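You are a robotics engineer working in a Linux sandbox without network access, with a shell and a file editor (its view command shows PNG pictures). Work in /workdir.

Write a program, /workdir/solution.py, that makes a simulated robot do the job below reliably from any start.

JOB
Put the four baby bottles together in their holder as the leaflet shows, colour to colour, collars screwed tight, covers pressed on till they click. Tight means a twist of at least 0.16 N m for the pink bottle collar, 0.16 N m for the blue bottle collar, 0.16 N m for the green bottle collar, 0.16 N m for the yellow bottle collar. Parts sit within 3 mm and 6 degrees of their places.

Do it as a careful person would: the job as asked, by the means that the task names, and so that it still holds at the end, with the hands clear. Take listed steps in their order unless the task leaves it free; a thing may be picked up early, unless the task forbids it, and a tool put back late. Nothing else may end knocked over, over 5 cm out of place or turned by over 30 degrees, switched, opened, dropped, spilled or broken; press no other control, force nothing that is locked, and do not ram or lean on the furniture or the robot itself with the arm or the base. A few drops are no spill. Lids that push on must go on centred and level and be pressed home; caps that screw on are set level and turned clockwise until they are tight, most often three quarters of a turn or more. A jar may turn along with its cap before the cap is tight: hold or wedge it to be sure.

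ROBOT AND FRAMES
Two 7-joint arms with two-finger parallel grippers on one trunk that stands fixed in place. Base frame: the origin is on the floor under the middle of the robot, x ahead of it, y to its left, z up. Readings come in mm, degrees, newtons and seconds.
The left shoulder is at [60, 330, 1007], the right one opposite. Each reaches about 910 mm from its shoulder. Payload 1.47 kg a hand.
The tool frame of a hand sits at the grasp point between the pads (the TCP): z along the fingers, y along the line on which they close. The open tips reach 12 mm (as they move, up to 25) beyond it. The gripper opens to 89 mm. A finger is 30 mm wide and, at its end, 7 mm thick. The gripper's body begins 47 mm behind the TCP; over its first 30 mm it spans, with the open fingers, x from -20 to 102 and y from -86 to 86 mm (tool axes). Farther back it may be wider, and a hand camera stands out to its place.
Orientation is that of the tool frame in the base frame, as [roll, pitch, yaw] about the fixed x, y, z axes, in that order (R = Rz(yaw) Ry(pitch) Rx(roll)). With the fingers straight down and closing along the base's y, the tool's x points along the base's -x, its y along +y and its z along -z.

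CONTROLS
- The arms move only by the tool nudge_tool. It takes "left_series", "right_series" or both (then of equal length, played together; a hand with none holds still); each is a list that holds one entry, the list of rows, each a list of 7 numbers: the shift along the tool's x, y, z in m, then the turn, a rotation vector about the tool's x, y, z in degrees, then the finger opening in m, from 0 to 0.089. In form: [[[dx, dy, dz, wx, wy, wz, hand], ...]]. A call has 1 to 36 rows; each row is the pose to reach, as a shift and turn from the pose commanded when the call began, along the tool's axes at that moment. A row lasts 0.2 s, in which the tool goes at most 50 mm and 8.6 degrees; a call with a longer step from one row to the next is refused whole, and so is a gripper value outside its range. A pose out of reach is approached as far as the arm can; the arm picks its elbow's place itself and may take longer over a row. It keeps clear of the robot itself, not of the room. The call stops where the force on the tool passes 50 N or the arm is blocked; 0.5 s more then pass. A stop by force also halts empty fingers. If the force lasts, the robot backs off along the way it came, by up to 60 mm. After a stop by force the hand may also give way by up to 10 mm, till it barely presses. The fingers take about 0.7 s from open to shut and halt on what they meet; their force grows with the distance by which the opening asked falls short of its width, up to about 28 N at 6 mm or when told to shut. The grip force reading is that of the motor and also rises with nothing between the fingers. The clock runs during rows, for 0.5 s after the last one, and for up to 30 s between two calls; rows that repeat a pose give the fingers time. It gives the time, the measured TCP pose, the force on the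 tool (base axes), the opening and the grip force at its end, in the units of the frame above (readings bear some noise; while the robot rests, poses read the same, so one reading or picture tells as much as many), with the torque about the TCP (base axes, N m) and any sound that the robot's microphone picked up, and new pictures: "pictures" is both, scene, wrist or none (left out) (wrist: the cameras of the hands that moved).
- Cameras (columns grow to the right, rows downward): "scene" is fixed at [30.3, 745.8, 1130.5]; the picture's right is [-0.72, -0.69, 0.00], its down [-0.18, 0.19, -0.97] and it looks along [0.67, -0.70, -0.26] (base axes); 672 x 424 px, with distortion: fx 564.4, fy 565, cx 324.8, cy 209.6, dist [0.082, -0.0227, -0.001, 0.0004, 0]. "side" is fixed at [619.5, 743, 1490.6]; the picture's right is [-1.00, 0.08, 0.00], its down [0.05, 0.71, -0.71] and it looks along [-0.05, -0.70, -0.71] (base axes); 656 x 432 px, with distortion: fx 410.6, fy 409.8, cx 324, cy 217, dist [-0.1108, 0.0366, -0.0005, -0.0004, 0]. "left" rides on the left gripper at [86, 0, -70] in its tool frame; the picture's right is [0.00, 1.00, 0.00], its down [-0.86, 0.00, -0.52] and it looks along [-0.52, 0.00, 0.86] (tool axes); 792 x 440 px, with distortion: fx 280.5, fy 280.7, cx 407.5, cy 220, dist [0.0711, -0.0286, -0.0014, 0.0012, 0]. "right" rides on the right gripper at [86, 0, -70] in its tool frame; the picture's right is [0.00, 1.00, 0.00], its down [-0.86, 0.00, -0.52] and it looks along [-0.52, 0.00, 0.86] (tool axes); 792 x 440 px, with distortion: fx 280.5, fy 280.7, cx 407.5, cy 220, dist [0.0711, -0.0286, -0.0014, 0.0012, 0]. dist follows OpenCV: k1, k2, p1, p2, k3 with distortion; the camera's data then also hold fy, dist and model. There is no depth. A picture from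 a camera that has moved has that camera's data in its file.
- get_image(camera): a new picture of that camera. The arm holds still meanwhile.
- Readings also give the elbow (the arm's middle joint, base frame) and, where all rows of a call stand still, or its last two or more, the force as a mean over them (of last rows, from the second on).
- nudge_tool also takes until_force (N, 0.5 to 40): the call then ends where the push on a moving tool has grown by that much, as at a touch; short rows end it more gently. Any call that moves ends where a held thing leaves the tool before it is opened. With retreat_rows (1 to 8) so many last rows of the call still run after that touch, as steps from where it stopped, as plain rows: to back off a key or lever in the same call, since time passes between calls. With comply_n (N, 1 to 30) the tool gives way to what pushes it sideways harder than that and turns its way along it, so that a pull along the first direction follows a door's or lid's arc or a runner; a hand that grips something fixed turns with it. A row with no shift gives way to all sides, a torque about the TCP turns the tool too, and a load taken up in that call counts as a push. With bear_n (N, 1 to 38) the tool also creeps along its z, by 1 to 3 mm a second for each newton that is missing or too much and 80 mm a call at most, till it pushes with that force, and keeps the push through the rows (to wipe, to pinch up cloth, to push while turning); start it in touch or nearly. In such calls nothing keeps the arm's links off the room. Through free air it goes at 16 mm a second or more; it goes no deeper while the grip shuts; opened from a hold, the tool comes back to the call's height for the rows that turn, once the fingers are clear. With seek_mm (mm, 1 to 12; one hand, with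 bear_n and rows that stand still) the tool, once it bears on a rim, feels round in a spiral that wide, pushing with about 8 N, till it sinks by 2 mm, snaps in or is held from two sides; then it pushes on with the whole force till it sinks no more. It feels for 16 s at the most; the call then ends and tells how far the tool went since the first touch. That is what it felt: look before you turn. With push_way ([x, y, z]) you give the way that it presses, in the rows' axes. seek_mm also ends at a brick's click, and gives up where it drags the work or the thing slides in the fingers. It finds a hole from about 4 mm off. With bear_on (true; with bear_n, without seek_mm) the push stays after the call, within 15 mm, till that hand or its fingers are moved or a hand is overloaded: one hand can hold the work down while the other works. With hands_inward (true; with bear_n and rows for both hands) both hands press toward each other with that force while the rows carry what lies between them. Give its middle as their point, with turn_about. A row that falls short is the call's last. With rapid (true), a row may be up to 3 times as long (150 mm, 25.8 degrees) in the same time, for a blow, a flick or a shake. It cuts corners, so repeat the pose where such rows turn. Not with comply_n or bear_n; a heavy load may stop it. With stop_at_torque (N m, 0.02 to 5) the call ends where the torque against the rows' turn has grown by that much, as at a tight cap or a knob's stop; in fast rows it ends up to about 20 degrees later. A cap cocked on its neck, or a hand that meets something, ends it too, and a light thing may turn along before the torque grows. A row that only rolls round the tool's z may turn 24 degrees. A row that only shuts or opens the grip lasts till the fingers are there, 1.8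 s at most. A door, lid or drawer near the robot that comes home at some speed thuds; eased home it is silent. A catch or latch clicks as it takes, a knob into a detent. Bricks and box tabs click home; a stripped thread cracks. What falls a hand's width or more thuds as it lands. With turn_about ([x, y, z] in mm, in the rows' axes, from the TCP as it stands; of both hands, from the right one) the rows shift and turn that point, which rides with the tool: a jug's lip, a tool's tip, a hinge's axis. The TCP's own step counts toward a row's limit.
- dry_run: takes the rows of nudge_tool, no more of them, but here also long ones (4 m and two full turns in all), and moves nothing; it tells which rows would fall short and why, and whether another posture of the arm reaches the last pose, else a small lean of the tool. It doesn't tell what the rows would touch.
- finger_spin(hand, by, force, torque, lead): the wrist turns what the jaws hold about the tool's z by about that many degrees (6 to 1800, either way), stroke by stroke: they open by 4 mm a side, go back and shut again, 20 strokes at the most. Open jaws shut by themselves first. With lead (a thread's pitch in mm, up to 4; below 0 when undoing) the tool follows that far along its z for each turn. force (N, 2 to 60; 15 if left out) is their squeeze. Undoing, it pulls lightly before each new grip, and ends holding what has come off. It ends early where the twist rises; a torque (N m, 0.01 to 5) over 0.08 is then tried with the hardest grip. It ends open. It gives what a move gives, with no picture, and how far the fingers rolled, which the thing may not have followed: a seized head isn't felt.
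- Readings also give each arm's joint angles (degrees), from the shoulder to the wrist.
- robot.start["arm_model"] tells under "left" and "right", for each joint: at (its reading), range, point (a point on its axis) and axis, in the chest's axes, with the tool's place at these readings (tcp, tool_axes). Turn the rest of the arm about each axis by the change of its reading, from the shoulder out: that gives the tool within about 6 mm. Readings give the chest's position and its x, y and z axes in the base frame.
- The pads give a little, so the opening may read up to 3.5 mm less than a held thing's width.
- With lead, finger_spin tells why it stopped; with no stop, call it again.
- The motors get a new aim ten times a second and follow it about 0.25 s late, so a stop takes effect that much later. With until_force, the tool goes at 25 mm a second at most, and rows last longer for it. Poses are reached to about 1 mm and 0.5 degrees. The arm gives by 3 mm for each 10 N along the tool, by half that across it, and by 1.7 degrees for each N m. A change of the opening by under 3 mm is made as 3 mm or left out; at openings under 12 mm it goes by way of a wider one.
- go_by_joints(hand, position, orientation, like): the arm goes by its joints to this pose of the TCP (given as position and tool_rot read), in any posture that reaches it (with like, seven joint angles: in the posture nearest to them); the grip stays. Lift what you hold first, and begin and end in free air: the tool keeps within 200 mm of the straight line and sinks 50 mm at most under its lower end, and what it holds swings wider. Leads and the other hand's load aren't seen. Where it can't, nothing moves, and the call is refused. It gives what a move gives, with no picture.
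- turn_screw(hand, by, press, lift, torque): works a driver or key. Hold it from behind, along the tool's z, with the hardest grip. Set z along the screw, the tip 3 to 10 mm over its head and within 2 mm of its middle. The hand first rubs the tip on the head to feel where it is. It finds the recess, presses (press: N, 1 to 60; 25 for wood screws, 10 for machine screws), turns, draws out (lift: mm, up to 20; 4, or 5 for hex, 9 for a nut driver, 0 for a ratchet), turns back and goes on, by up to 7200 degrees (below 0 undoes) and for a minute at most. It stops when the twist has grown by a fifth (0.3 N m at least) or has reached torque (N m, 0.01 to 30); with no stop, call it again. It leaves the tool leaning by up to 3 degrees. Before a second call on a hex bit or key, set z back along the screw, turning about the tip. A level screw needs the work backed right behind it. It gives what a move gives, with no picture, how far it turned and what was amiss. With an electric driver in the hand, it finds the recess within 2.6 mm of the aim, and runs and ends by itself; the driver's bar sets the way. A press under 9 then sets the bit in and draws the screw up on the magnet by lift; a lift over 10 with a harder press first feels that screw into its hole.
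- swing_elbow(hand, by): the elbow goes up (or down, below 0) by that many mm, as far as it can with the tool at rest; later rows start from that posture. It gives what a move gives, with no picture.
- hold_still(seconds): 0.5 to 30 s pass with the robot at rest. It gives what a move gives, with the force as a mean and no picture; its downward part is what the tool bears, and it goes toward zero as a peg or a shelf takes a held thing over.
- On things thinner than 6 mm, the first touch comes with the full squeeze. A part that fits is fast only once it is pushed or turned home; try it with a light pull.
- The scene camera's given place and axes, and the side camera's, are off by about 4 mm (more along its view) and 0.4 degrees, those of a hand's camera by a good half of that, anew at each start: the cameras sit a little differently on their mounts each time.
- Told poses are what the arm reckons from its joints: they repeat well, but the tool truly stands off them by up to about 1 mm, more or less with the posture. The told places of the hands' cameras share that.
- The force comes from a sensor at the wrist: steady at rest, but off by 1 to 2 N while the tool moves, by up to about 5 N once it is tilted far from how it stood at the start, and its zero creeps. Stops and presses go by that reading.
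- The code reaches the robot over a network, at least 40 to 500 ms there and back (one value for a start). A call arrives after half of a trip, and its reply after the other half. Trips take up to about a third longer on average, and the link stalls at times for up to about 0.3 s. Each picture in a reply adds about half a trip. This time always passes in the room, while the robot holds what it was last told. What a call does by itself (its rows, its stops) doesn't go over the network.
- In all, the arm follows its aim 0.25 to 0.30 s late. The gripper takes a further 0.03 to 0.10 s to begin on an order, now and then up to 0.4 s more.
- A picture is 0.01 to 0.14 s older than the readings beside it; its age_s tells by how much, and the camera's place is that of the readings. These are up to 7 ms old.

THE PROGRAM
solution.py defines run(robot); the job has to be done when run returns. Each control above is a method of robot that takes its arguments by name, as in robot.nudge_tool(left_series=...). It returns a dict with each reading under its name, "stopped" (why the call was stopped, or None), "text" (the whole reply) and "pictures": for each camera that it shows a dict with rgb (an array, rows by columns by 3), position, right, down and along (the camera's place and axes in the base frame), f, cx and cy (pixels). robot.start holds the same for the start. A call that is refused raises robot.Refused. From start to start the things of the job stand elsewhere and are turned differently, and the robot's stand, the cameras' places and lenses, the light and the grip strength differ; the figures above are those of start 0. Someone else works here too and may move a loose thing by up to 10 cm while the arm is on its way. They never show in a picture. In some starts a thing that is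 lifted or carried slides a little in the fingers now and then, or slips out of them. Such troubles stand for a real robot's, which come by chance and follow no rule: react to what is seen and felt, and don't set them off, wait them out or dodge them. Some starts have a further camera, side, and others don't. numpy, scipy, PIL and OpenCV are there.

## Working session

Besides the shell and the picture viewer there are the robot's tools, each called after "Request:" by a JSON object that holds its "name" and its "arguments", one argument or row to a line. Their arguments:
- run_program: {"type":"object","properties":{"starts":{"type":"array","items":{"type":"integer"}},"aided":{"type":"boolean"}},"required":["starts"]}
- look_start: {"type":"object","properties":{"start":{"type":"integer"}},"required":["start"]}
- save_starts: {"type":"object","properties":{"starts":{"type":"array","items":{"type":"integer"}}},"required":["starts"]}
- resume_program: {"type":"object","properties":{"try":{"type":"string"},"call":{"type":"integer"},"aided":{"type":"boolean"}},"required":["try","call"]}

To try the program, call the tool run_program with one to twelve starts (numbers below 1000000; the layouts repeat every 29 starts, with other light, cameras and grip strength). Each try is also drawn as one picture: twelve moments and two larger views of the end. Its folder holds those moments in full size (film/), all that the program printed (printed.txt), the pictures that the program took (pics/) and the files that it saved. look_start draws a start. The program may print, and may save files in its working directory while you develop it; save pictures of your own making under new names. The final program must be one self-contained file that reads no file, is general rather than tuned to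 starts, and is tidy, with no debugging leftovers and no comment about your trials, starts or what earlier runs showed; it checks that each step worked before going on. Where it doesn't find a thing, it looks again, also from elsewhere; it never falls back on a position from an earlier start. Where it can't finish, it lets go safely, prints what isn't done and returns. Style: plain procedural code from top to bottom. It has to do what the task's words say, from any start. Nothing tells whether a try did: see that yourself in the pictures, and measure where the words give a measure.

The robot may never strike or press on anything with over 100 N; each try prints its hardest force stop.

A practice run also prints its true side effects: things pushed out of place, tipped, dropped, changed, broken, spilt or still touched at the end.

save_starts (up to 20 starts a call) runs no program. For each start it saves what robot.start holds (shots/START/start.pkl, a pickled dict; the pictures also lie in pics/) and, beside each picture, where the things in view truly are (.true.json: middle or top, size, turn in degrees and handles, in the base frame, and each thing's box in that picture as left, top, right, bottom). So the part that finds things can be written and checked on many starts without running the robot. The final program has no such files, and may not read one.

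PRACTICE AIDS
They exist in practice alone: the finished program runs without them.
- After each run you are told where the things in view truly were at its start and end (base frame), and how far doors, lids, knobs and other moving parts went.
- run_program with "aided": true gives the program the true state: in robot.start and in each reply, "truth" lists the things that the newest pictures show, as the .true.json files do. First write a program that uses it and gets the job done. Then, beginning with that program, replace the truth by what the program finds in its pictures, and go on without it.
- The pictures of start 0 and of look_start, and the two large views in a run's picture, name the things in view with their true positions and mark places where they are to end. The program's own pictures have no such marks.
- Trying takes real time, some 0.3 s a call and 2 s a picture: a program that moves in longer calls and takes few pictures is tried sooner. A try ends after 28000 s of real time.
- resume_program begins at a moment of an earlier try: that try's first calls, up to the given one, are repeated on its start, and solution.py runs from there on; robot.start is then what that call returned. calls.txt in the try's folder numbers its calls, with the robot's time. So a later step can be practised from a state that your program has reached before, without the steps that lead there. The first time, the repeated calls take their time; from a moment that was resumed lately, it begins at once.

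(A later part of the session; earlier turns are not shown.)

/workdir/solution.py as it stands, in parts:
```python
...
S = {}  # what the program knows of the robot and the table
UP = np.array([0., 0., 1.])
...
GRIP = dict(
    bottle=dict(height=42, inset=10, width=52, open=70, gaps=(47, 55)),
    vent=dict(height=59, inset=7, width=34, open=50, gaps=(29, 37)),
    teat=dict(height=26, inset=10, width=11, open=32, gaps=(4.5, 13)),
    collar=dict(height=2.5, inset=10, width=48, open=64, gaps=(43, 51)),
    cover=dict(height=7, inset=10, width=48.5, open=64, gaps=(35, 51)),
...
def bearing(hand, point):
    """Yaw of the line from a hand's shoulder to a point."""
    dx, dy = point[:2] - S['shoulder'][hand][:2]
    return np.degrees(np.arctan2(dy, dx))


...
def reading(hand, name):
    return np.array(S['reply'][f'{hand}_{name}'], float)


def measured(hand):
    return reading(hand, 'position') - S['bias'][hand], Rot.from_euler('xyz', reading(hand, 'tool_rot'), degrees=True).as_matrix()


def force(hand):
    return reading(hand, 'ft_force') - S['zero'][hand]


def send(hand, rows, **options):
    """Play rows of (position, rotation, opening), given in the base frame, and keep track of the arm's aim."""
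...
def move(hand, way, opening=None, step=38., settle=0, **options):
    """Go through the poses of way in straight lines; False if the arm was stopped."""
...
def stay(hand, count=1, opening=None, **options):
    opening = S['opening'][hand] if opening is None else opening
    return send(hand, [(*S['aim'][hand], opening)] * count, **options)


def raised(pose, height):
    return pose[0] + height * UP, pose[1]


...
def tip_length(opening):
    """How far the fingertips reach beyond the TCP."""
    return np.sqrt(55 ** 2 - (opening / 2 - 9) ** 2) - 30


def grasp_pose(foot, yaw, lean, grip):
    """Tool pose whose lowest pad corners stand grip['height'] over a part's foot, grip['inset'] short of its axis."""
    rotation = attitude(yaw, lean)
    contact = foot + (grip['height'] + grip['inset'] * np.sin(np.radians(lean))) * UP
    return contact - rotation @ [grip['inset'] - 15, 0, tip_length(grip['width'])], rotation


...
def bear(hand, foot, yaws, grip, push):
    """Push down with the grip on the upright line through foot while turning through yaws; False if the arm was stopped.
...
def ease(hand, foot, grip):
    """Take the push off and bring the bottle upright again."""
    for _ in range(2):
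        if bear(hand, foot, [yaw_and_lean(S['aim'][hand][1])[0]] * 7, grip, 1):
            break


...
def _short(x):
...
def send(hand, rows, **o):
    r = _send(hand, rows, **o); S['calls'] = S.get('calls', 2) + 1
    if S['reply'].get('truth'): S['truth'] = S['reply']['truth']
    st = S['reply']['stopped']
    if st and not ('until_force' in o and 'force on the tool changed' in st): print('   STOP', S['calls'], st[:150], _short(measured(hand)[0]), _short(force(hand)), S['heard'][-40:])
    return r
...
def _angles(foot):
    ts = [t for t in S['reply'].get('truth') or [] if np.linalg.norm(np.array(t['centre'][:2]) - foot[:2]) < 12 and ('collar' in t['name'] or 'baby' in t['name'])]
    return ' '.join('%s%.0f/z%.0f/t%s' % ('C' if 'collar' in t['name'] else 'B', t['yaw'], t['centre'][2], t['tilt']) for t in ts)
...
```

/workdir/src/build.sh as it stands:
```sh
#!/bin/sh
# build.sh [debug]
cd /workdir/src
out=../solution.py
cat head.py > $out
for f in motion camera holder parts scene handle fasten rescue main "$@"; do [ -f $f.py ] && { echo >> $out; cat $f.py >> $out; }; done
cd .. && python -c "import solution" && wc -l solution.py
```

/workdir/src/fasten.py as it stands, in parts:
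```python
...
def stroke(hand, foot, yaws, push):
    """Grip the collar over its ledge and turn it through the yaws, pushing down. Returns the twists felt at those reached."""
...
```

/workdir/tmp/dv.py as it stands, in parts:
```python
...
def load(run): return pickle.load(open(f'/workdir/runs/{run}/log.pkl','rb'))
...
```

```bash
cd /workdir
sed -n '150,166p' runs/021_start33/calls.txt | cut -c1-150; sed -n '100,107p' runs/021_start33/printed.txt | cut -c1-150; python - <<'E'
exec(open('/workdir/tmp/dv.py').read())
L=load('021_start33')
for i,e in enumerate(L):
    if 150<(e['call'] or 0)<300: print(i,e['call'],e['time'],e['tag'])
E
for s in 33 34 35 36 37 38; do grep -c "stroke.*\[\]" runs/021_start$s/printed.txt; done; grep -n "UNSEEN\|False\|-> None\|STOP" runs/021_start3[3-8]/printed.txt | awk -F: '$2<104' | grep -v "plan_step vent pink" | cut -c1-200
```

```text
150 399.8 s nudge_tool
151 401.1 s nudge_tool
152 403.2 s nudge_tool
153 405.4 s nudge_tool
154 407.0 s nudge_tool
155 412.3 s nudge_tool
156 414.1 s nudge_tool
157 418.3 s nudge_tool
158 419.3 s nudge_tool
159 421.0 s nudge_tool
160 424.1 s nudge_tool
161 428.2 s nudge_tool
162 429.2 s nudge_tool
163 432.2 s nudge_tool
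164 433.2 s nudge_tool
165 434.3 s nudge_tool
166 437.5 s nudge_tool
149 396 plan_step collar pink -> plan left collar/pi(588.4 69.3 741.1) f1.30 (752.6 221.8 838.6) w-2.0 lean 14 yaw -26 -9 
150 400 neighbours_in_place -> True 
154 407 take -> collar/pi(-5.3 0.0 27.9)ax(2.4 -0.0 -9.7) f1.08 gap 47.6 F(-0.3 -0.2 0.0) T(0.5 -0.8 1.1) t0 
155 412 bring_near -> collar/pi(-5.1 0.0 27.7)ax(2.4 0.0 -9.7) f1.07 gap 47.6 F(0.0 0.0 0.0) T(0.6 0.3 1.4) t0 
157 418 lower -> 0.22 gap 47.6 F(0.7 0.0 0.6) 
157 418 seat_load -> True gap 47.6 F(0.7 0.0 0.6) 
159 421 let_go -> collar/pi(752.4 221.8 838.6) f1.04 T(1.4 -0.2 0.6) t0 
165 434 stroke (752.4 221.8 835.1) -> [] gap 56.0 F(-0.5 0.2 -0.2) 
65 152 403.2 take/g
66 155 412.3 bring_near/g
67 159 421.0 let_go/g
68 266 614.3 let_go/g
69 267 617.2 take/g
70 269 620.7 take/g
71 272 629.8 bring_near/g
72 276 638.5 let_go/g
39
37
15
46
50
41
runs/021_start36/printed.txt:22:   UNSEEN pic 25 bottle/bl(553.3 395.8 741.7) f0.89 -> bottle/bl(563.6 388.7 741.7) f0.12
runs/021_start36/printed.txt:23:49 178 take -> None gap 69.5 F(0.0 0.0 0.0) 
runs/021_start36/printed.txt:24:49 178 put_on -> False 
```

```bash
cd /workdir && cat > tmp/mkres.sh <<'E'
#!/bin/sh
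# mkres.sh RUN PICINDEX body.py : debug build whose run() restores the state of that picture and then runs body()
cd /workdir; src/build.sh debug >/dev/null
python - "$@" <<'P'
import sys,pickle,base64
run,i,body=sys.argv[1],int(sys.argv[2]),sys.argv[3]
e=pickle.load(open(f'/workdir/runs/{run}/log.pkl','rb'))[i]
open('/workdir/solution.py','a').write(open(body).read()+f'''
def run(robot):
    import base64
    S.clear(); S.update(_pickle.loads(base64.b64decode({base64.b64encode(e['state'])!r}))); S.update(robot=robot, reply=robot.start)
    try: body()
    finally: _pickle.dump(_LOG, open('log.pkl', 'wb'))
''')
print('resume',run,'call',e['call'],e['tag'])
P
python -c "import solution"
E
chmod +x tmp/mkres.sh; cat > tmp/b1.py <<'E'

def body():
    hand, lean, grip = 'left', 20, GRIP['ledge']
    foot = np.array([752., 222., 837.5 + .5])
    b = bearing(hand, foot)
    move(hand, [raised(grasp_pose(foot, b + 44, lean, grip), 30)], opening=56)
    def corner():
        p, r = measured(hand); return (p + r @ [-15, 0, tip_length(reading(hand, 'finger_gap'))])[2] - foot[2]
    for turn, opening in ((44, 45.5), (44, 44), (44, 43), (44, 42), (44, 38), (30, 44), (30, 43), (30, 42), (15, 44), (15, 43), (15, 42)):
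        move(hand, [grasp_pose(foot + (3.5 if opening > 40 else 7) * UP, b + turn, lean, grip)], opening=56)
        stay(hand, opening=opening); stay(hand, 2)
        S['zero'][hand] = reading(hand, 'ft_force').clip(-4, 4)
        out = []
        for k in range(14):
            out.append('%.1f:%.0f:%.1f' % (corner(), force(hand)[2], reading(hand, 'finger_gap')))
            if force(hand)[2] > 14 or corner() < 15: break
            send(hand, [(S['aim'][hand][0] - (1 if force(hand)[2] < 3 else 2) * UP, S['aim'][hand][1], opening)])
        print(turn, opening, *out, _angles(foot))
        move(hand, [grasp_pose(foot + 7 * UP, b + turn, lean, grip)])
        stay(hand, opening=56)
E
tmp/mkres.sh 021_start33 67 tmp/b1.py
```

```text
resume 021_start33 call 159 let_go/g
```

Request:
{"name": "resume_program", "arguments": {
  "try": "021_start33",
  "call": 159,
  "aided": true
}}

```text
start 33: the program ran to its end; ended at 601 s after 190 calls; force stops 0; side effects: none; picture: runs/022_start33/film.png
truly, at the start (base frame, mm): pink baby bottle middle [732.0, 299.0, 789.0], turned -75.0 degrees; vent tube middle [734.0, -153.0, 784.0], turned -75.0 degrees; bottle teat middle [649.0, 248.0, 760.0], turned -80.0 degrees; blue baby bottle middle [625.0, 408.0, 789.0], turned -80.0 degrees; vent tube middle [751.0, -216.0, 784.0], turned -75.0 degrees; bottle teat middle [679.0, 173.0, 760.0], turned -109.0 degrees; green baby bottle middle [635.0, 319.0, 789.0], turned -61.0 degrees; vent tube middle [798.0, -135.0, 784.0], turned -75.0 degrees; bottle teat middle [655.0, 71.0, 760.0], turned -69.0 degrees; yellow baby bottle middle [768.0, 401.0, 789.0], turned -69.0 degrees; vent tube middle [815.0, -199.0, 784.0], turned -75.0 degrees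; bottle teat middle [650.0, -8.0, 760.0], turned -79.0 degrees; pink bottle collar middle [588.0, 70.0, 752.0], turned -82.0 degrees; pink teat cover middle [656.0, -116.0, 762.0], turned -73.0 degrees; blue bottle collar middle [548.0, 212.0, 752.0], turned -82.0 degrees; blue teat cover middle [563.0, -122.0, 762.0], turned -88.0 degrees
truly, at the end (base frame, mm): pink baby bottle middle [752.0, 222.0, 794.0], turned -102.0 degrees; vent tube middle [751.0, 222.0, 819.0], turned -54.0 degrees; bottle teat middle [752.0, 144.0, 868.0], turned -87.0 degrees; blue baby bottle middle [752.0, 144.0, 794.0], turned -118.0 degrees; vent tube middle [751.0, -12.0, 819.0], turned -59.0 degrees; bottle teat middle [752.0, 222.0, 868.0], turned -111.0 degrees; green baby bottle middle [752.0, 66.0, 794.0], turned -81.0 degrees; vent tube middle [752.0, 144.0, 819.0], turned -55.0 degrees; bottle teat middle [752.0, 66.0, 868.0], turned -67.0 degrees; yellow baby bottle middle [750.0, -12.0, 794.0], turned -102.0 degrees; vent tube middle [752.0, 66.0, 819.0], turned -55.0 degrees; bottle teat middle [750.0, -12.0, 868.0], turned -81.0 degrees; pink bottle collar middle [752.0, 222.0, 850.0], turned -81.0 degrees; pink teat cover middle [656.0, -116.0, 762.0], turned -73.0 degrees; blue bottle collar middle [548.0, 212.0, 752.0], turned -82.0 degrees; blue teat cover middle [563.0, -122.0, 762.0], turned -88.0 degrees
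5.4:-0:46.5 15.4:2:46.5 15.4:3:46.5 15.4:6:46.5 15.3:8:46.5 15.3:10:46.5 B-99/z794/t0 C-67/z850/t0
44 43 21.9:0:42.3 20.9:0:42.3 19.5:0:42.3 19.8:0:42.8 18.5:-0:42.3 18.0:0:42.3 17.9:2:42.8 17.7:3:42.8 17.6:5:42.8 17.3:8:43.1 17.2:10:43.1 17.1:12:43.7 17.3:15:42.8 B-103/z794/t0 C-71/z850/t0
   STOP 208 stopped in row 1 (left hand): the held thing left the tool; the commanded pose is now the measured one (754.7 224.7 890.8) (0.3 0.0 0.4) 
44 42 22.1:0:41.7 20.8:-0:41.7 19.8:-0:41.7 19.2:-0:41.7 17.9:0:41.7 17.7:1:42.0 17.6:3:42.0 17.6:3:42.0 17.5:4:42.0 17.4:6:42.0 17.5:9:42.3 17.3:11:42.3 17.6:13:43.7 17.6:15:43.7 B-102/z795/t1 C-71/z850/t1
44 38 25.6:0:37.5 24.4:-0:37.5 24.0:1:37.5 23.7:2:38.1 23.3:3:38.4 22.9:3:38.4 22.5:5:38.9 22.5:8:38.9 22.3:10:39.2 22.2:11:39.2 22.1:13:39.2 17.9:11:40.3 17.9:14:40.3 17.9:16:40.3 B-101/z794/t0 C-71/z850/t0
30 44 22.8:0:44.0 21.8:-0:44.0 20.6:-0:44.0 19.8:-0:44.0 18.7:-0:44.0 17.9:0:44.0 17.7:2:44.0 17.6:3:44.5 17.6:3:44.5 17.5:5:44.5 17.3:7:44.8 17.4:11:42.8 17.4:12:42.0 17.4:15:42.0 B-100/z794/t0 C-71/z850/t0
30 43 23.1:0:42.8 21.1:0:42.8 20.3:0:42.8 20.3:0:42.8 19.3:0:42.8 18.0:0:42.8 17.9:2:42.8 17.8:3:42.8 17.7:5:42.8 17.7:7:43.1 17.6:10:43.1 17.6:12:43.7 17.5:14:43.7 16.9:16:47.3 B-101/z794/t0 C-72/z850/t0
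   STOP 280 stopped in row 1 (left hand): the held thing left the tool; the commanded pose is now the measured one (755.2 222.7 890.8) (0.0 0.2 -0.1) 
30 42 22.2:0:41.7 21.0:0:41.7 20.0:0:42.0 19.2:1:42.0 18.1:1:42.0 17.9:2:42.0 18.1:4:42.0 18.0:6:42.0 17.8:7:42.0 17.7:9:42.3 17.7:11:42.3 17.7:13:42.8 14.2:12:53.5 B-102/z794/t0 C-75/z850/t0
   STOP 297 stopped in row 1 (left hand): the held thing left the tool; the commanded pose is now the measured one (754.7 223.7 890.4) (-0.1 -0.2 0.0) 
15 44 22.9:0:44.0 20.8:-0:44.0 20.0:-0:44.0 19.0:-0:44.0 18.1:-0:44.0 17.9:1:44.0 17.7:2:44.0 17.4:3:44.0 17.4:5:44.5 17.2:7:44.5 17.2:9:44.8 17.4:10:43.7 17.6:13:42.3 17.5:15:42.8 B-102/z794/t1 C-80/z850/t1
   STOP 315 stopped in row 1 (left hand): the held thing left the tool; the commanded pose is now the measured one (755.2 222.0 890.9) (0.1 -0.4 -0.6) 
15 43 22.5:0:42.8 21.2:-0:42.8 19.9:-0:42.8 18.8:0:42.8 17.8:0:42.8 17.6:2:42.8 17.5:3:42.8 17.5:6:42.8 17.7:8:43.1 17.6:10:43.1 17.5:12:43.7 17.5:14:44.0 17.2:16:46.5 B-101/z794/t1 C-80/z850/t1
15 42 22.1:0:41.7 22.1:0:41.7 20.2:0:41.7 18.7:1:42.0 17.9:1:42.0 17.8:2:42.0 17.7:4:42.0 17.7:6:42.0 17.9:8:42.0 17.8:10:42.0 17.8:12:42.3 17.9:14:42.8 B-102/z794/t1 C-81/z850/t1
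```

```bash
cd /workdir
cat > tmp/b1.py <<'E'

def body():
    hand, lean, grip = 'left', 20, GRIP['ledge']
    foot0 = np.array([752., 222., 837.5])
    b = bearing(hand, foot0)
    rng = np.random.default_rng(1)
    move(hand, [raised(grasp_pose(foot0, b + 44, lean, grip), 30)], opening=56)
    def corner():
        p, r = measured(hand); return '%.1f:%.0f:%.1f' % ((p + r @ [-15, 0, tip_length(reading(hand, 'finger_gap'))])[2] - foot0[2], force(hand)[2], reading(hand, 'finger_gap'))
    for k in range(20):
        err = np.r_[rng.uniform(-1.6, 1.6, 2), rng.uniform(-1, 1)]
        foot, yaw, out = foot0 + err, b + rng.uniform(30, 44), []
        move(hand, [grasp_pose(foot + 3.5 * UP, yaw, lean, grip)], opening=56)
        stay(hand, opening=42)
        S['zero'][hand] = reading(hand, 'ft_force').clip(-4, 4)
        move(hand, [grasp_pose(foot - 4 * UP, yaw, lean, grip)], step=.8, until_force=3); out.append(corner())
        if k % 2:
            bear(hand, foot, [yaw] * 4, grip, 7); out.append(corner())
            S['opening'][hand] = 35
            bear(hand, foot, [yaw] * 2, grip, 7)
        else:
            stay(hand, opening=35)
        out.append(corner())
        bear(hand, foot, [yaw] * 8, grip, 31); out.append(corner())
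        ease(hand, foot, grip); out.append(corner())
        stay(hand, opening=56)
        print(k % 2, _short(err), *out, _angles(foot))
E
tmp/mkres.sh 021_start33 67 tmp/b1.py
```

```text
resume 021_start33 call 159 let_go/g
```

Request:
{"name": "resume_program", "arguments": {
  "try": "021_start33",
  "call": 159,
  "aided": true
}}

```text
start 33: the program ran to its end; ended at 665 s after 151 calls; force stops 0; side effects: none; picture: runs/023_start33/film.png
truly, at the start (base frame, mm): pink baby bottle middle [732.0, 299.0, 789.0], turned -75.0 degrees; vent tube middle [734.0, -153.0, 784.0], turned -75.0 degrees; bottle teat middle [649.0, 248.0, 760.0], turned -80.0 degrees; blue baby bottle middle [625.0, 408.0, 789.0], turned -80.0 degrees; vent tube middle [751.0, -216.0, 784.0], turned -75.0 degrees; bottle teat middle [679.0, 173.0, 760.0], turned -109.0 degrees; green baby bottle middle [635.0, 319.0, 789.0], turned -61.0 degrees; vent tube middle [798.0, -135.0, 784.0], turned -75.0 degrees; bottle teat middle [655.0, 71.0, 760.0], turned -69.0 degrees; yellow baby bottle middle [768.0, 401.0, 789.0], turned -69.0 degrees; vent tube middle [815.0, -199.0, 784.0], turned -75.0 degrees; bottle teat middle [650.0, -8.0, 760.0], turned -79.0 degrees; pink bottle collar middle [588.0, 70.0, 752.0], turned -82.0 degrees; pink teat cover middle [656.0, -116.0, 762.0], turned -73.0 degrees; blue bottle collar middle [548.0, 212.0, 752.0], turned -82.0 degrees; blue teat cover middle [563.0, -122.0, 762.0], turned -88.0 degrees
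truly, at the end (base frame, mm): pink baby bottle middle [750.0, 223.0, 794.0], turned -95.0 degrees; vent tube middle [751.0, 223.0, 819.0], turned -46.0 degrees; bottle teat middle [752.0, 144.0, 868.0], turned -87.0 degrees; blue baby bottle middle [752.0, 144.0, 794.0], turned -118.0 degrees; vent tube middle [751.0, -12.0, 819.0], turned -59.0 degrees; bottle teat middle [751.0, 223.0, 868.0], turned -101.0 degrees; green baby bottle middle [752.0, 66.0, 794.0], turned -81.0 degrees; vent tube middle [752.0, 144.0, 819.0], turned -55.0 degrees; bottle teat middle [752.0, 66.0, 868.0], turned -67.0 degrees; yellow baby bottle middle [750.0, -12.0, 794.0], turned -102.0 degrees; vent tube middle [752.0, 66.0, 819.0], turned -55.0 degrees; bottle teat middle [750.0, -12.0, 868.0], turned -81.0 degrees; pink bottle collar middle [750.0, 223.0, 850.0], turned -76.0 degrees; pink teat cover middle [656.0, -116.0, 762.0], turned -73.0 degrees; blue bottle collar middle [548.0, 212.0, 752.0], turned -82.0 degrees; blue teat cover middle [563.0, -122.0, 762.0], turned -88.0 degrees
0 (0.0 1.4 -0.7) 18.4:1:42.0 18.6:0:41.2 18.1:31:41.2 18.1:2:41.2 B-96/z794/t0 C-66/z850/t0
1 (-0.6 -0.2 0.7) 20.9:1:41.7 18.1:6:42.0 18.2:6:42.0 18.3:31:42.0 18.2:3:42.0 B-97/z794/t0 C-67/z850/t0
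0 (0.2 -1.5 0.5) 18.5:1:42.0 18.8:0:41.7 18.2:31:41.7 18.3:2:41.7 B-97/z794/t0 C-67/z850/t0
1 (-0.5 0.9 -0.4) 18.5:1:42.0 18.2:6:42.0 18.4:8:41.7 18.2:30:41.7 18.3:2:41.7 B-97/z794/t0 C-67/z850/t0
0 (-1.2 -0.3 -0.6) 18.3:1:42.0 18.6:0:42.0 18.7:31:42.0 18.5:2:42.0 B-96/z794/t0 C-67/z850/t0
1 (0.8 -0.7 -0.0) 18.2:1:42.8 17.9:6:42.8 18.3:8:40.9 17.9:31:40.9 18.2:1:40.9 B-96/z794/t0 C-68/z850/t0
0 (1.5 0.7 0.1) 18.5:0:42.3 18.7:0:42.0 18.4:31:42.0 18.2:2:42.0 B-97/z794/t0 C-69/z850/t0
1 (-1.1 1.5 0.0) 18.5:1:42.3 18.1:7:42.3 18.3:7:42.0 18.2:31:42.0 18.3:1:42.0 B-96/z794/t0 C-69/z850/t0
0 (0.4 0.9 0.2) 18.3:1:42.3 18.6:2:40.9 18.3:32:40.9 18.1:1:40.9 B-95/z794/t0 C-69/z850/t0
1 (-1.5 0.1 -0.1) 18.5:1:42.3 18.1:7:42.3 18.4:6:42.0 18.3:31:42.0 18.1:3:42.0 B-95/z794/t0 C-70/z850/t0
0 (0.5 1.1 0.2) 18.5:1:42.3 18.7:0:41.7 18.3:30:41.7 18.2:3:41.7 B-95/z794/t0 C-70/z850/t0
1 (1.1 0.0 0.0) 18.1:1:42.0 17.9:7:42.3 18.3:7:40.9 17.8:31:40.9 18.0:2:40.9 B-95/z794/t0 C-71/z850/t0
0 (-1.1 1.0 0.4) 18.4:1:42.3 18.7:2:40.9 18.3:31:40.9 18.2:0:40.9 B-95/z794/t0 C-72/z850/t0
1 (-1.0 1.0 -0.6) 18.4:0:42.3 17.9:7:42.3 18.2:7:41.7 18.0:31:41.7 17.7:2:41.7 B-94/z794/t0 C-72/z850/t0
0 (1.1 1.2 0.8) 18.3:1:42.0 18.6:0:41.2 17.9:31:41.2 18.3:2:41.2 B-94/z794/t0 C-73/z850/t0
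1 (-0.7 -1.6 0.3) 18.2:0:41.7 18.1:6:42.3 18.4:8:40.3 18.1:32:40.3 18.2:2:40.3 B-94/z794/t0 C-74/z850/t0
0 (1.1 -0.7 -0.6) 18.4:1:42.3 18.6:2:40.3 18.0:31:40.3 18.0:1:40.3 B-94/z794/t0 C-74/z850/t0
1 (1.0 1.5 -0.7) 18.3:1:42.0 17.2:5:50.1 18.1:6:43.7 18.0:31:43.7 17.9:2:43.7 B-94/z795/t4 C-75/z851/t4
0 (1.3 -0.2 0.2) 18.5:1:42.3 18.6:1:41.7 18.4:30:41.2 18.2:3:41.2 B-96/z794/t0 C-77/z850/t0
1 (0.6 1.3 0.7) 18.5:1:41.7 18.1:7:41.7 18.4:7:41.2 18.0:31:41.2 18.2:2:41.2 B-95/z794/t0 C-76/z850/t0
```

```bash
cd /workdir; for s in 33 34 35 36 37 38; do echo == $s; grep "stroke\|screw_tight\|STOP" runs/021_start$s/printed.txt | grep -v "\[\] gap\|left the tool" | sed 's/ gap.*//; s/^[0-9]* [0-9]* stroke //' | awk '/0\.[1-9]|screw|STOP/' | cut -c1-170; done
```

```text
== 33
(752.4 221.8 832.4) -> [0.04, 0.02, 0.16, 0.24]
(752.4 221.8 832.2) -> [0.26, 0.08, 0.02, 0.12]
(752.4 221.8 832.3) -> [0.34, 0.13, 0.31, 0.18]
266 614 screw_tight -> [True, collar/pi(751.8 222.6 833.6) f0.74] 
370 809 screw_tight -> [False, collar/ye(750.9 -13.9 833.6) f0.80] 
476 1001 screw_tight -> [False, collar/bl(752.3 143.2 833.6) f0.76] 
(750.7 64.5 835.9) -> [0.01, -0.01, 0.00, 0.01]
(750.7 64.5 835.9) -> [0.01, 0.01, 0.00, -0.01]
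(750.7 64.5 835.1) -> [-0.04, 0.01, -0.01, -0.01]
(750.7 64.5 834.0) -> [0.01, -0.01, 0.01, 0.05]
(750.7 64.5 834.0) -> [-0.00, 0.01, -0.00, 0.03]
600 1240 screw_tight -> [False, collar/gr(750.4 64.5 833.6) f0.77] 
== 34
240 568 screw_tight -> [False, None] 
366 817 screw_tight -> [False, collar/pi(750.7 221.5 832.8) f0.93] 
499 1098 screw_tight -> [False, collar/bl(748.7 145.1 832.8) f0.95] 
   STOP 506 stopped in row 17 (left hand): the force on the tool passed its limit at 57 N (the readings are from after the stop); the commanded pose is now the me (599.0 
== 35
(751.5 220.8 835.9) -> [0.00, -0.03, -0.06, -0.06]
(751.5 220.8 834.7) -> [0.01, -0.03, -0.05, -0.08]
(751.5 220.8 834.1) -> [0.02, -0.02, -0.05, -0.05]
(751.5 220.8 834.3) -> [-0.02, -0.03, -0.07, -0.07]
(751.5 220.8 833.7) -> [0.00, -0.05, -0.06, -0.07]
(751.5 220.8 832.0) -> [0.01, -0.03, -0.04, -0.03]
(751.5 220.8 831.1) -> [0.01, -0.01, 0.10, 0.02]
(751.5 220.8 832.2) -> [0.28, 0.25, 0.12, 0.19]
250 627 screw_tight -> [True, collar/pi(750.2 222.2 833.4) f0.80] 
(750.3 -13.2 836.0) -> [0.02, 0.02, 0.01, 0.02]
(750.3 -13.2 834.6) -> [0.04, 0.03, 0.04, 0.07]
(750.3 -13.2 835.1) -> [0.04, 0.04, 0.07, 0.07]
(750.3 -13.2 833.8) -> [0.03, 0.08, 0.03, 0.08]
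(750.3 -13.2 833.8) -> [0.03, 0.04, 0.06, 0.07]
(750.3 -13.2 833.0) -> [-0.01, 0.02, 0.04, 0.05]
(750.3 -13.2 832.1) -> [0.02, -0.00, 0.26, 0.22]
(750.3 -13.2 832.0) -> [0.15, 0.38, 0.18, 0.23]
(750.3 -13.2 831.4) -> [0.25, 0.17, 0.20, 0.29]
369 878 screw_tight -> [True, collar/ye(751.4 -12.4 833.4) f0.81] 
(751.4 143.3 833.2) -> [-0.03, -0.07, -0.10, -0.08]
(751.4 143.3 831.1) -> [0.02, -0.01, -0.10, 0.09]
(751.4 143.3 831.1) -> [0.30, 0.25, 0.19, 0.14]
489 1114 screw_tight -> [True, collar/bl(749.8 143.5 833.4) f0.84] 
613 1368 screw_tight -> [False, collar/gr(749.5 66.8 833.4) f0.88] 
== 36
289 741 screw_tight -> [False, collar/pi(753.3 220.2 834.2) f0.86] 
369 909 screw_tight -> [False, collar/ye(752.8 -14.8 834.2) f0.78] 
456 1105 screw_tight -> [False, collar/bl(750.3 141.7 834.2) f0.81] 
549 1291 screw_tight -> [False, collar/gr(751.0 64.3 834.2) f0.78] 
== 37
266 596 screw_tight -> [False, collar/ye(752.8 -12.8 833.7) f0.81] 
378 794 screw_tight -> [False, collar/pi(749.6 219.9 833.7) f0.84] 
508 1037 screw_tight -> [False, collar/bl(749.4 142.2 833.7) f0.90] 
600 1217 screw_tight -> [False, collar/gr(749.4 65.1 833.7) f0.77] 
== 38
248 654 screw_tight -> [False, None] 
350 881 screw_tight -> [False, collar/pi(748.3 220.7 832.0) f0.78] 
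432 1070 screw_tight -> [False, collar/gr(747.9 66.8 832.0) f0.76] 
(748.8 145.9 831.0) -> [-0.04, -0.02, 0.01, 0.13]
(748.8 145.9 830.8) -> [0.13, 0.21, 0.17, 0.10]
(748.8 145.9 830.8) -> [0.13, 0.12, 0.15, 0.15]
(748.8 145.9 830.6) -> [0.20, 0.19, 0.31, 0.12]
559 1354 screw_tight -> [True, collar/bl(749.1 144.9 832.0) f0.73] 
```

```bash
cd /workdir && sed -n '104,135p' runs/021_start34/printed.txt | cut -c1-220; grep -n -B3 -A8 "STOP 506" runs/021_start34/printed.txt | cut -c1-260; grep -n -A40 "^[0-9]* [0-9]* plan_step collar blue -> plan" runs/021_start38/printed.txt | grep "tw " | tail -18;  grep -n "tw " runs/021_start38/printed.txt | tail -18
```

```text
156 419 lower -> -0.33 gap 47.5 F(0.4 0.1 1.1) 
156 419 seat_load -> True gap 47.5 F(0.4 0.1 1.1) 
158 422 let_go -> collar/ye(750.2 -12.1 837.8) f1.04 
   NO LEDGE (750.2 -12.1 837.8) gap 46.4 B-116/z794/t0
168 446 stroke (750.2 -12.1 834.6) -> [] gap 55.6 F(0.2 -0.2 -0.2) 
173 454 stroke (750.2 -12.1 833.6) -> [] gap 56.4 F(0.1 -0.2 0.1) 
178 463 stroke (750.2 -12.1 834.6) -> [] gap 55.9 F(-0.2 0.2 0.0) 
183 472 stroke (750.2 -12.1 832.5) -> [] gap 55.6 F(0.0 0.1 -0.1) 
188 480 stroke (750.2 -12.1 834.5) -> [] gap 55.9 F(-0.1 -0.1 0.2) 
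193 488 stroke (750.2 -12.1 832.7) -> [] gap 56.4 F(0.0 0.0 0.2) 
198 497 stroke (750.2 -12.1 834.1) -> [] gap 55.9 F(-0.2 0.0 0.0) 
203 505 stroke (750.2 -12.1 834.6) -> [] gap 55.6 F(0.1 -0.1 0.0) 
208 514 stroke (750.2 -12.1 832.6) -> [] gap 55.6 F(-0.1 0.1 0.0) 
213 522 stroke (750.2 -12.1 834.3) -> [] gap 55.9 F(-0.2 -0.1 -0.3) 
218 531 stroke (750.2 -12.1 834.9) -> [] gap 55.6 F(0.0 -0.1 0.1) 
223 540 stroke (750.2 -12.1 833.8) -> [] gap 55.9 F(0.0 0.1 -0.1) 
228 548 stroke (750.2 -12.1 834.7) -> [] gap 55.6 F(-0.1 0.0 -0.1) 
233 557 stroke (750.2 -12.1 832.7) -> [] gap 56.4 F(0.0 0.1 0.1) 
238 565 stroke (750.2 -12.1 834.1) -> [] gap 55.9 F(0.0 -0.1 0.0) 
   UNSEEN pic 68 collar/ye(750.2 -12.1 832.8) f1.04 -> collar/ye(749.3 -12.9 832.8) f0.69
240 568 let_go -> None 
240 568 screw_tight -> [False, None] 
240 568 put_on -> False 
   UNSEEN pic 69 collar/ye(750.2 -12.1 832.8) f1.04 -> collar/ye(749.8 -15.9 832.8) f0.54
249 595 SURVEY pic 77 cpu 9 7 loose of 8 {'pink': 3, 'blue': 3, 'green': 3, 'yellow': 3} holder (750.7 105.2 769.8 -0.2) bias (-0.2 0.8 0.2)
    collar/pi(567.8 77.5 740.3) f1.25 collar/gr(572.5 -14.4 740.3) f1.20 collar/bl(582.1 234.8 740.3) f1.16 cover/bl(555.8 -100.6 740.3) f1.07 cover/ye(656.6 -208.2 740.3) f1.06 cover/pi(661.2 -95.0 740.3) f1.03 cover/gr
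249 595 plan_step collar pink -> plan left collar/pi(567.8 77.5 740.3) f1.25 (752.1 222.5 837.8) w-2.0 lean 14 yaw -26 -9 
254 614 take -> collar/pi(-6.2 0.0 27.5)ax(2.4 -0.0 -9.7) f1.12 gap 46.4 F(-0.2 -0.3 -0.1) T(-0.7 0.4 0.3) t0 
255 619 bring_near -> collar/pi(-5.9 -0.0 27.1)ax(2.4 0.0 -9.7) f1.11 gap 46.4 F(0.0 0.0 0.0) T(-0.6 -0.5 -0.2) t0 
257 625 lower -> 0.38 gap 46.4 F(0.1 0.2 0.5) 
257 625 seat_load -> True gap 46.4 F(0.1 0.2 0.5) 
259 628 let_go -> collar/pi(752.1 222.3 837.8) f1.07 T(0.1 0.3 -0.2) t0 
230-504 1107 take -> collar/gr(-6.0 -0.0 27.4)ax(2.5 -0.0 -9.7) f0.99 gap 48.0 F(-0.2 0.8 0.2) 
231-505 1110 bring_near -> collar/gr(-6.0 -0.0 27.4)ax(2.5 -0.0 -9.7) f0.83 gap 48.0 F(0.0 0.0 0.0) 
232-   UNSEEN pic 93 teat/(753.2 66.8 848.3) f0.84 -> teat/(758.9 63.6 848.3) f0.05
233:   STOP 506 stopped in row 17 (left hand): the force on the tool passed its limit at 57 N (the readings are from after the stop); the commanded pose is now the me (599.0 11.6 837.0) (0.0 0.5 1.9) 
234-506 1115 lower -> -inf gap 47.2 F(0.0 0.5 1.9) 
235-507 1116 put_aside -> None 
236-507 1116 put_on -> False 
237-   UNSEEN pic 94 teat/(753.2 66.8 848.3) f0.84 -> teat/(758.6 62.5 848.3) f0.04
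238-   UNSEEN pic 94 vent/(752.1 67.1 785.3) f0.72 -> vent/(757.2 73.0 785.3) f0.06
239-   UNSEEN pic 94 bottle/gr(752.3 66.8 745.3) f0.81 -> bottle/gr(754.6 65.5 745.3) f0.10
240-516 1143 SURVEY pic 102 cpu 28 5 loose of 9 {'pink': 4, 'blue': 4, 'green': 0, 'yellow': 3} holder (750.7 105.2 769.8 -0.2) bias (-0.2 0.8 0.2)
241-    bottle/gr(605.6 9.7 740.3) f0.59 cover/ye(656.5 -207.9 740.3) f1.03 cover/pi(661.1 -95.0 740.3) f1.01 cover/bl(556.0 -100.7 740.3) f0.96 cover/gr(578.2 -244.2 740.3) f0.89
207-      tw -0.01 gap 41.6 F(-5.8 1.2 30.9) B-120/z794/t1 C51/z847/t1
208-      tw -0.03 gap 41.6 F(-3.5 1.4 31.1) B-121/z794/t0 C29/z847/t1
209-      tw -0.05 gap 41.6 F(-2.2 1.4 31.3) B-121/z794/t1 C7/z847/t1
211-      tw 0.03 gap 41.6 F(-4.2 1.2 30.1) B-120/z794/t0 C-14/z847/t0
212-      tw 0.00 gap 41.2 F(-3.4 1.5 29.9) B-121/z794/t1 C-36/z847/t1
213-      tw -0.02 gap 41.2 F(-2.7 1.1 30.8) B-121/z794/t1 C-58/z847/t1
214-      tw -0.02 gap 41.2 F(-1.3 0.9 32.1) B-121/z794/t1 C-80/z846/t1
216-      tw 0.01 gap 41.2 F(-3.9 1.1 30.0) B-121/z794/t0 C-101/z846/t0
217-      tw -0.02 gap 41.2 F(-4.5 1.5 30.4) B-121/z794/t1 C-123/z846/t1
218-      tw -0.03 gap 41.2 F(-4.2 1.8 31.7) B-121/z794/t1 C-145/z846/t1
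219-      tw -0.03 gap 41.2 F(-1.6 1.1 31.2) B-122/z794/t1 C-167/z846/t1
221-      tw -0.00 gap 40.9 F(-4.1 1.8 29.8) B-122/z794/t1 C171/z845/t1
222-      tw -0.02 gap 40.9 F(-5.1 1.9 30.9) B-122/z794/t1 C149/z845/t1
223-      tw -0.03 gap 40.9 F(-5.0 1.5 32.4) B-122/z794/t1 C127/z845/t1
224-      tw -0.03 gap 40.9 F(-3.1 2.1 32.8) B-123/z794/t0 C105/z845/t0
226-      tw -0.04 gap 40.9 F(-3.9 1.2 29.8) B-123/z794/t0 C83/z845/t0
227-      tw -0.02 gap 40.9 F(-3.7 0.9 29.6) B-123/z794/t0 C61/z845/t0
228-      tw 0.01 gap 40.9 F(-1.0 0.7 30.4) B-125/z794/t0 C40/z845/t0
223:      tw -0.03 gap 40.9 F(-5.0 1.5 32.4) B-122/z794/t1 C127/z845/t1
224:      tw -0.03 gap 40.9 F(-3.1 2.1 32.8) B-123/z794/t0 C105/z845/t0
226:      tw -0.04 gap 40.9 F(-3.9 1.2 29.8) B-123/z794/t0 C83/z845/t0
227:      tw -0.02 gap 40.9 F(-3.7 0.9 29.6) B-123/z794/t0 C61/z845/t0
228:      tw 0.01 gap 40.9 F(-1.0 0.7 30.4) B-125/z794/t0 C40/z845/t0
229:      tw 0.13 gap 40.9 F(0.5 -0.8 32.1) B-143/z794/t0 C18/z845/t0
231:      tw 0.13 gap 40.9 F(-4.7 2.1 30.4) B-165/z794/t0 C-4/z845/t0
232:      tw 0.21 gap 40.9 F(-4.3 3.1 31.7) B173/z794/t0 C-26/z845/t0
233:      tw 0.17 gap 40.9 F(-4.3 2.5 31.4) B152/z794/t0 C-48/z845/t0
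234:      tw 0.10 gap 40.9 F(-0.2 -0.1 31.7) B131/z794/t0 C-70/z845/t0
236:      tw 0.13 gap 41.2 F(-3.6 2.1 29.4) B108/z794/t0 C-93/z845/t0
237:      tw 0.12 gap 41.2 F(-4.4 1.8 30.9) B86/z794/t0 C-115/z845/t0
238:      tw 0.15 gap 41.2 F(-5.1 1.5 32.2) B65/z794/t1 C-137/z845/t1
239:      tw 0.15 gap 41.2 F(-1.2 -0.2 32.4) B43/z794/t0 C-159/z845/t0
241:      tw 0.20 gap 41.2 F(-4.2 1.8 30.2) B21/z794/t0 C179/z845/t0
242:      tw 0.19 gap 41.6 F(-3.4 2.1 30.4) B-1/z794/t0 C157/z845/t0
243:      tw 0.31 gap 41.6 F(-2.7 1.9 31.4) B-22/z794/t0 C135/z845/t0
244:      tw 0.12 gap 41.2 F(-1.5 0.8 31.5) B-44/z794/t1 C113/z845/t1
```

View /workdir/runs/021_start34/film.png

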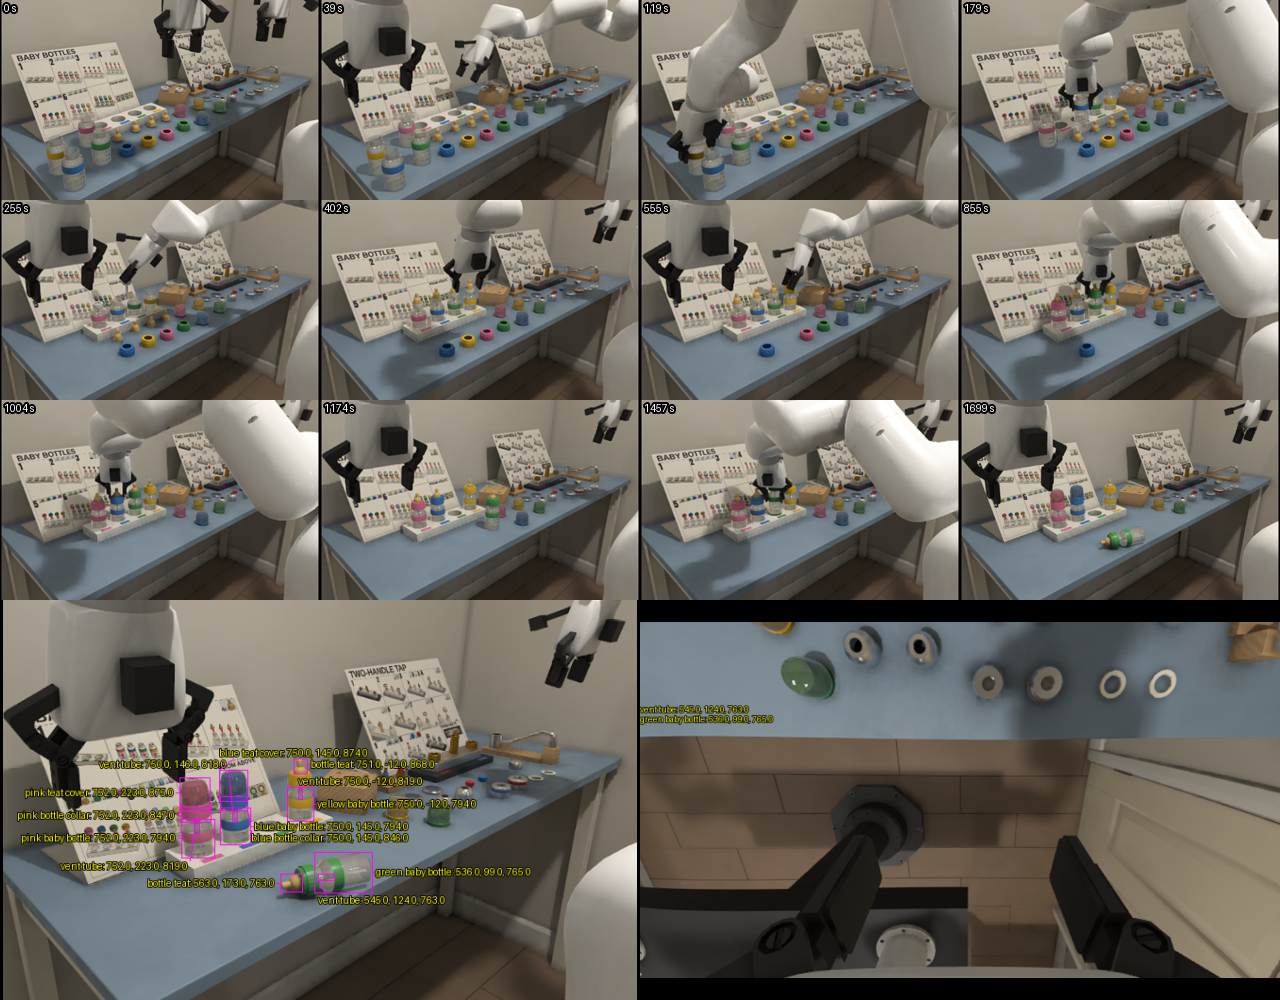

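```bash
cd /workdir && grep -n "collar green\|collar/gr\|bottle/gr" runs/021_start34/printed.txt | cut -c1-200 | head -24; grep -h "let_go\|seat_load -> False\|lower" runs/021_start3?/printed.txt | awk '/lower/{h=$5; if (h>2.5||h<-3) print} /None|False/{print}' | cut -c1-120
```

```text
4:    bottle/gr(597.8 312.8 740.3) f0.85 bottle/ye(639.2 418.2 740.3) f0.81 bottle/bl(553.5 418.3 740.3) f0.77 bottle/pi(711.5 291.1 740.3) f0.74 vent/(768.5 -233.3 750.8) f1.26 vent/(797.8 -144.2 750
12:36 136 plan_step bottle green -> plan left bottle/gr(597.8 312.8 740.3) f0.85 (750.5 66.2 745.3) w-2.4 lean 14 yaw -2 -21 
14:41 148 take -> bottle/gr(-16.4 0.0 65.6)ax(2.4 0.0 -9.7) f1.00 gap 51.6 F(0.1 -0.5 0.0) T(0.1 -0.3 0.3) t0 
15:42 154 bring_near -> bottle/gr(-16.7 -0.0 65.7)ax(2.4 0.0 -9.7) f0.78 gap 51.6 F(0.0 0.0 0.0) T(-0.3 -0.2 -0.3) t0 
18:46 161 let_go -> bottle/gr(752.3 66.8 745.3) f0.81 T(0.3 0.8 0.3) t0 
129:    collar/pi(567.8 77.5 740.3) f1.25 collar/gr(572.5 -14.4 740.3) f1.20 collar/bl(582.1 234.8 740.3) f1.16 cover/bl(555.8 -100.6 740.3) f1.07 cover/ye(656.6 -208.2 740.3) f1.06 cover/pi(661.2 -95
172:366 817 plan_step collar green -> plan left collar/gr(572.5 -14.4 740.3) f1.20 (752.3 66.8 837.8) w-2.0 lean 14 yaw -34 -21 
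174:371 827 take -> collar/gr(-6.6 0.0 27.8)ax(2.5 -0.0 -9.7) f1.00 gap 48.0 F(-0.7 0.3 0.3) 
175:372 832 bring_near -> collar/gr(-6.2 -0.0 28.0)ax(2.5 0.0 -9.7) f1.06 gap 48.0 F(0.0 0.0 0.0) 
178:377 859 let_go -> collar/gr(749.8 64.8 837.8) f1.02 
228:499 1098 plan_step collar green -> plan left collar/gr(749.8 64.8 837.8) f1.02 (752.3 66.8 837.8) w-1.4 lean 14 yaw -21 -21 
230:504 1107 take -> collar/gr(-6.0 -0.0 27.4)ax(2.5 -0.0 -9.7) f0.99 gap 48.0 F(-0.2 0.8 0.2) 
231:505 1110 bring_near -> collar/gr(-6.0 -0.0 27.4)ax(2.5 -0.0 -9.7) f0.83 gap 48.0 F(0.0 0.0 0.0) 
239:   UNSEEN pic 94 bottle/gr(752.3 66.8 745.3) f0.81 -> bottle/gr(754.6 65.5 745.3) f0.10
241:    bottle/gr(605.6 9.7 740.3) f0.59 cover/ye(656.5 -207.9 740.3) f1.03 cover/pi(661.1 -95.0 740.3) f1.01 cover/bl(556.0 -100.7 740.3) f0.96 cover/gr(578.2 -244.2 740.3) f0.89
242:516 1143 plan_step bottle green -> plan left bottle/gr(605.6 9.7 740.3) f0.59 (750.5 66.2 745.3) w-4.0 lean 18 yaw -30 -51 
246:    bottle/gr(605.8 10.2 740.3) f0.59 cover/ye(656.7 -208.1 740.3) f1.04 cover/pi(660.8 -94.8 740.3) f1.01 cover/bl(555.8 -100.5 740.3) f0.94 cover/gr(578.1 -244.3 740.3) f0.90
247:530 1212 plan_step bottle green -> plan left bottle/gr(605.8 10.2 740.3) f0.59 (750.5 66.2 745.3) w-4.0 lean 18 yaw -30 -51 
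251:    bottle/gr(605.6 9.8 740.3) f0.60 cover/ye(656.5 -207.9 740.3) f1.02 cover/pi(661.1 -95.0 740.3) f0.99 cover/bl(556.0 -100.6 740.3) f0.95 cover/gr(578.3 -244.6 740.3) f0.89
252:545 1281 plan_step bottle green -> plan left bottle/gr(605.6 9.8 740.3) f0.60 (750.5 66.2 745.3) w-4.0 lean 18 yaw -30 -51 
253:   UNSEEN pic 123 bottle/gr(593.4 17.6 740.3) f0.55 -> bottle/gr(594.5 16.8 740.3) f0.50
257:    bottle/gr(605.7 9.9 740.3) f0.61 cover/ye(656.6 -208.3 740.3) f1.04 cover/pi(660.7 -94.9 740.3) f1.00 cover/bl(556.0 -100.6 740.3) f0.96 cover/gr(578.3 -244.6 740.3) f0.89
258:558 1346 plan_step bottle green -> plan left bottle/gr(605.7 9.9 740.3) f0.61 (750.5 66.2 745.3) w-4.0 lean 18 yaw -30 -51 
259:565 1388 take -> bottle/gr(-22.3 0.0 68.2)ax(3.2 -0.0 -9.5) f0.51 gap 49.9 F(1.2 0.1 4.6) T(-12.1 7.0 0.3) t0 
484 1022 lower -> 7.90 gap 47.3 F(0.3 0.2 -0.5) 
620 1294 lower -> 3.75 gap 46.5 F(0.4 0.1 0.8) 
621 1312 seat_load -> False gap 46.5 F(2.3 -0.3 6.0) 
624 1319 lower -> 4.81 gap 46.5 F(-0.1 -0.1 1.0) 
625 1336 seat_load -> False gap 46.5 F(1.4 2.1 7.3) 
628 1343 lower -> 4.75 gap 46.5 F(0.2 -0.3 0.5) 
629 1360 seat_load -> False gap 46.5 F(1.7 -0.3 6.8) 
686 1572 lower -> 5.14 gap 47.9 F(0.0 0.1 0.3) 
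240 568 let_go -> None 
374 838 lower -> 3.70 gap 48.0 F(0.0 -0.1 0.1) 
385 879 lower -> 3.86 gap 46.8 F(-0.2 0.3 -0.3) 
506 1115 lower -> -inf gap 47.2 F(0.0 0.5 1.9) 
568 1395 lower -> 27.73 gap 49.9 F(0.1 0.2 1.1) 
569 1412 seat_load -> False gap 49.9 F(1.1 1.7 5.6) 
572 1418 lower -> 28.03 gap 49.9 F(0.4 -0.7 -1.3) 
573 1434 seat_load -> False gap 49.9 F(0.3 -2.2 4.5) 
576 1440 lower -> 28.13 gap 49.9 F(-0.8 0.7 -2.1) 
577 1457 seat_load -> False gap 49.9 F(-8.9 -2.5 5.5) 
578 1461 lower -> -inf gap 49.9 F(-0.3 0.1 -1.6) 
628 1670 lower -> 5.13 gap 48.0 F(0.1 -0.1 0.0) 
156 435 lower -> 4.61 gap 47.7 F(0.0 0.2 0.1) 
259 654 lower -> 13.26 gap 47.1 F(-0.4 0.2 -0.2) 
497 1136 lower -> 13.27 gap 46.8 F(0.3 0.3 0.4) 
378 936 lower -> 4.32 gap 47.9 F(0.4 -0.3 -0.7) 
569 1349 lower -> 4.20 gap 47.9 F(-0.1 -0.4 1.0) 
570 1367 seat_load -> False gap 47.9 F(-2.7 -0.7 7.3) 
573 1375 lower -> 5.46 gap 47.9 F(0.4 0.2 1.4) 
574 1392 seat_load -> False gap 47.9 F(1.6 0.0 5.9) 
577 1400 lower -> 5.54 gap 47.9 F(0.2 -0.1 0.8) 
578 1418 seat_load -> False gap 47.9 F(-2.2 -1.2 6.5) 
386 814 lower -> 3.81 gap 47.5 F(-0.2 -0.7 -0.1) 
516 1057 lower -> 15.81 gap 48.0 F(0.2 0.4 -0.4) 
608 1240 lower -> 3.43 gap 47.3 F(-0.2 -0.3 1.2) 
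621 1287 lower -> 5.73 gap 46.8 F(0.1 -0.4 1.2) 
634 1335 lower -> 6.46 gap 46.8 F(-0.3 -0.5 0.6) 
635 1352 seat_load -> False gap 46.8 F(-2.7 -0.4 6.0) 
638 1359 lower -> 5.52 gap 46.8 F(-0.3 0.2 0.5) 
639 1376 seat_load -> False gap 46.8 F(1.6 0.3 5.5) 
642 1383 lower -> 7.83 gap 46.8 F(0.3 -0.2 1.7) 
643 1400 seat_load -> False gap 46.8 F(1.0 -1.6 5.6) 
645 1407 lower -> 2.97 gap 46.8 F(-0.2 0.4 1.2) 
699 1640 lower -> 2.98 gap 46.3 F(0.0 -0.1 0.9) 
248 654 let_go -> None 
358 904 lower -> 12.77 gap 48.1 F(0.2 -0.2 -0.8) 
440 1093 lower -> 4.67 gap 46.7 F(0.0 0.0 0.0) 
```

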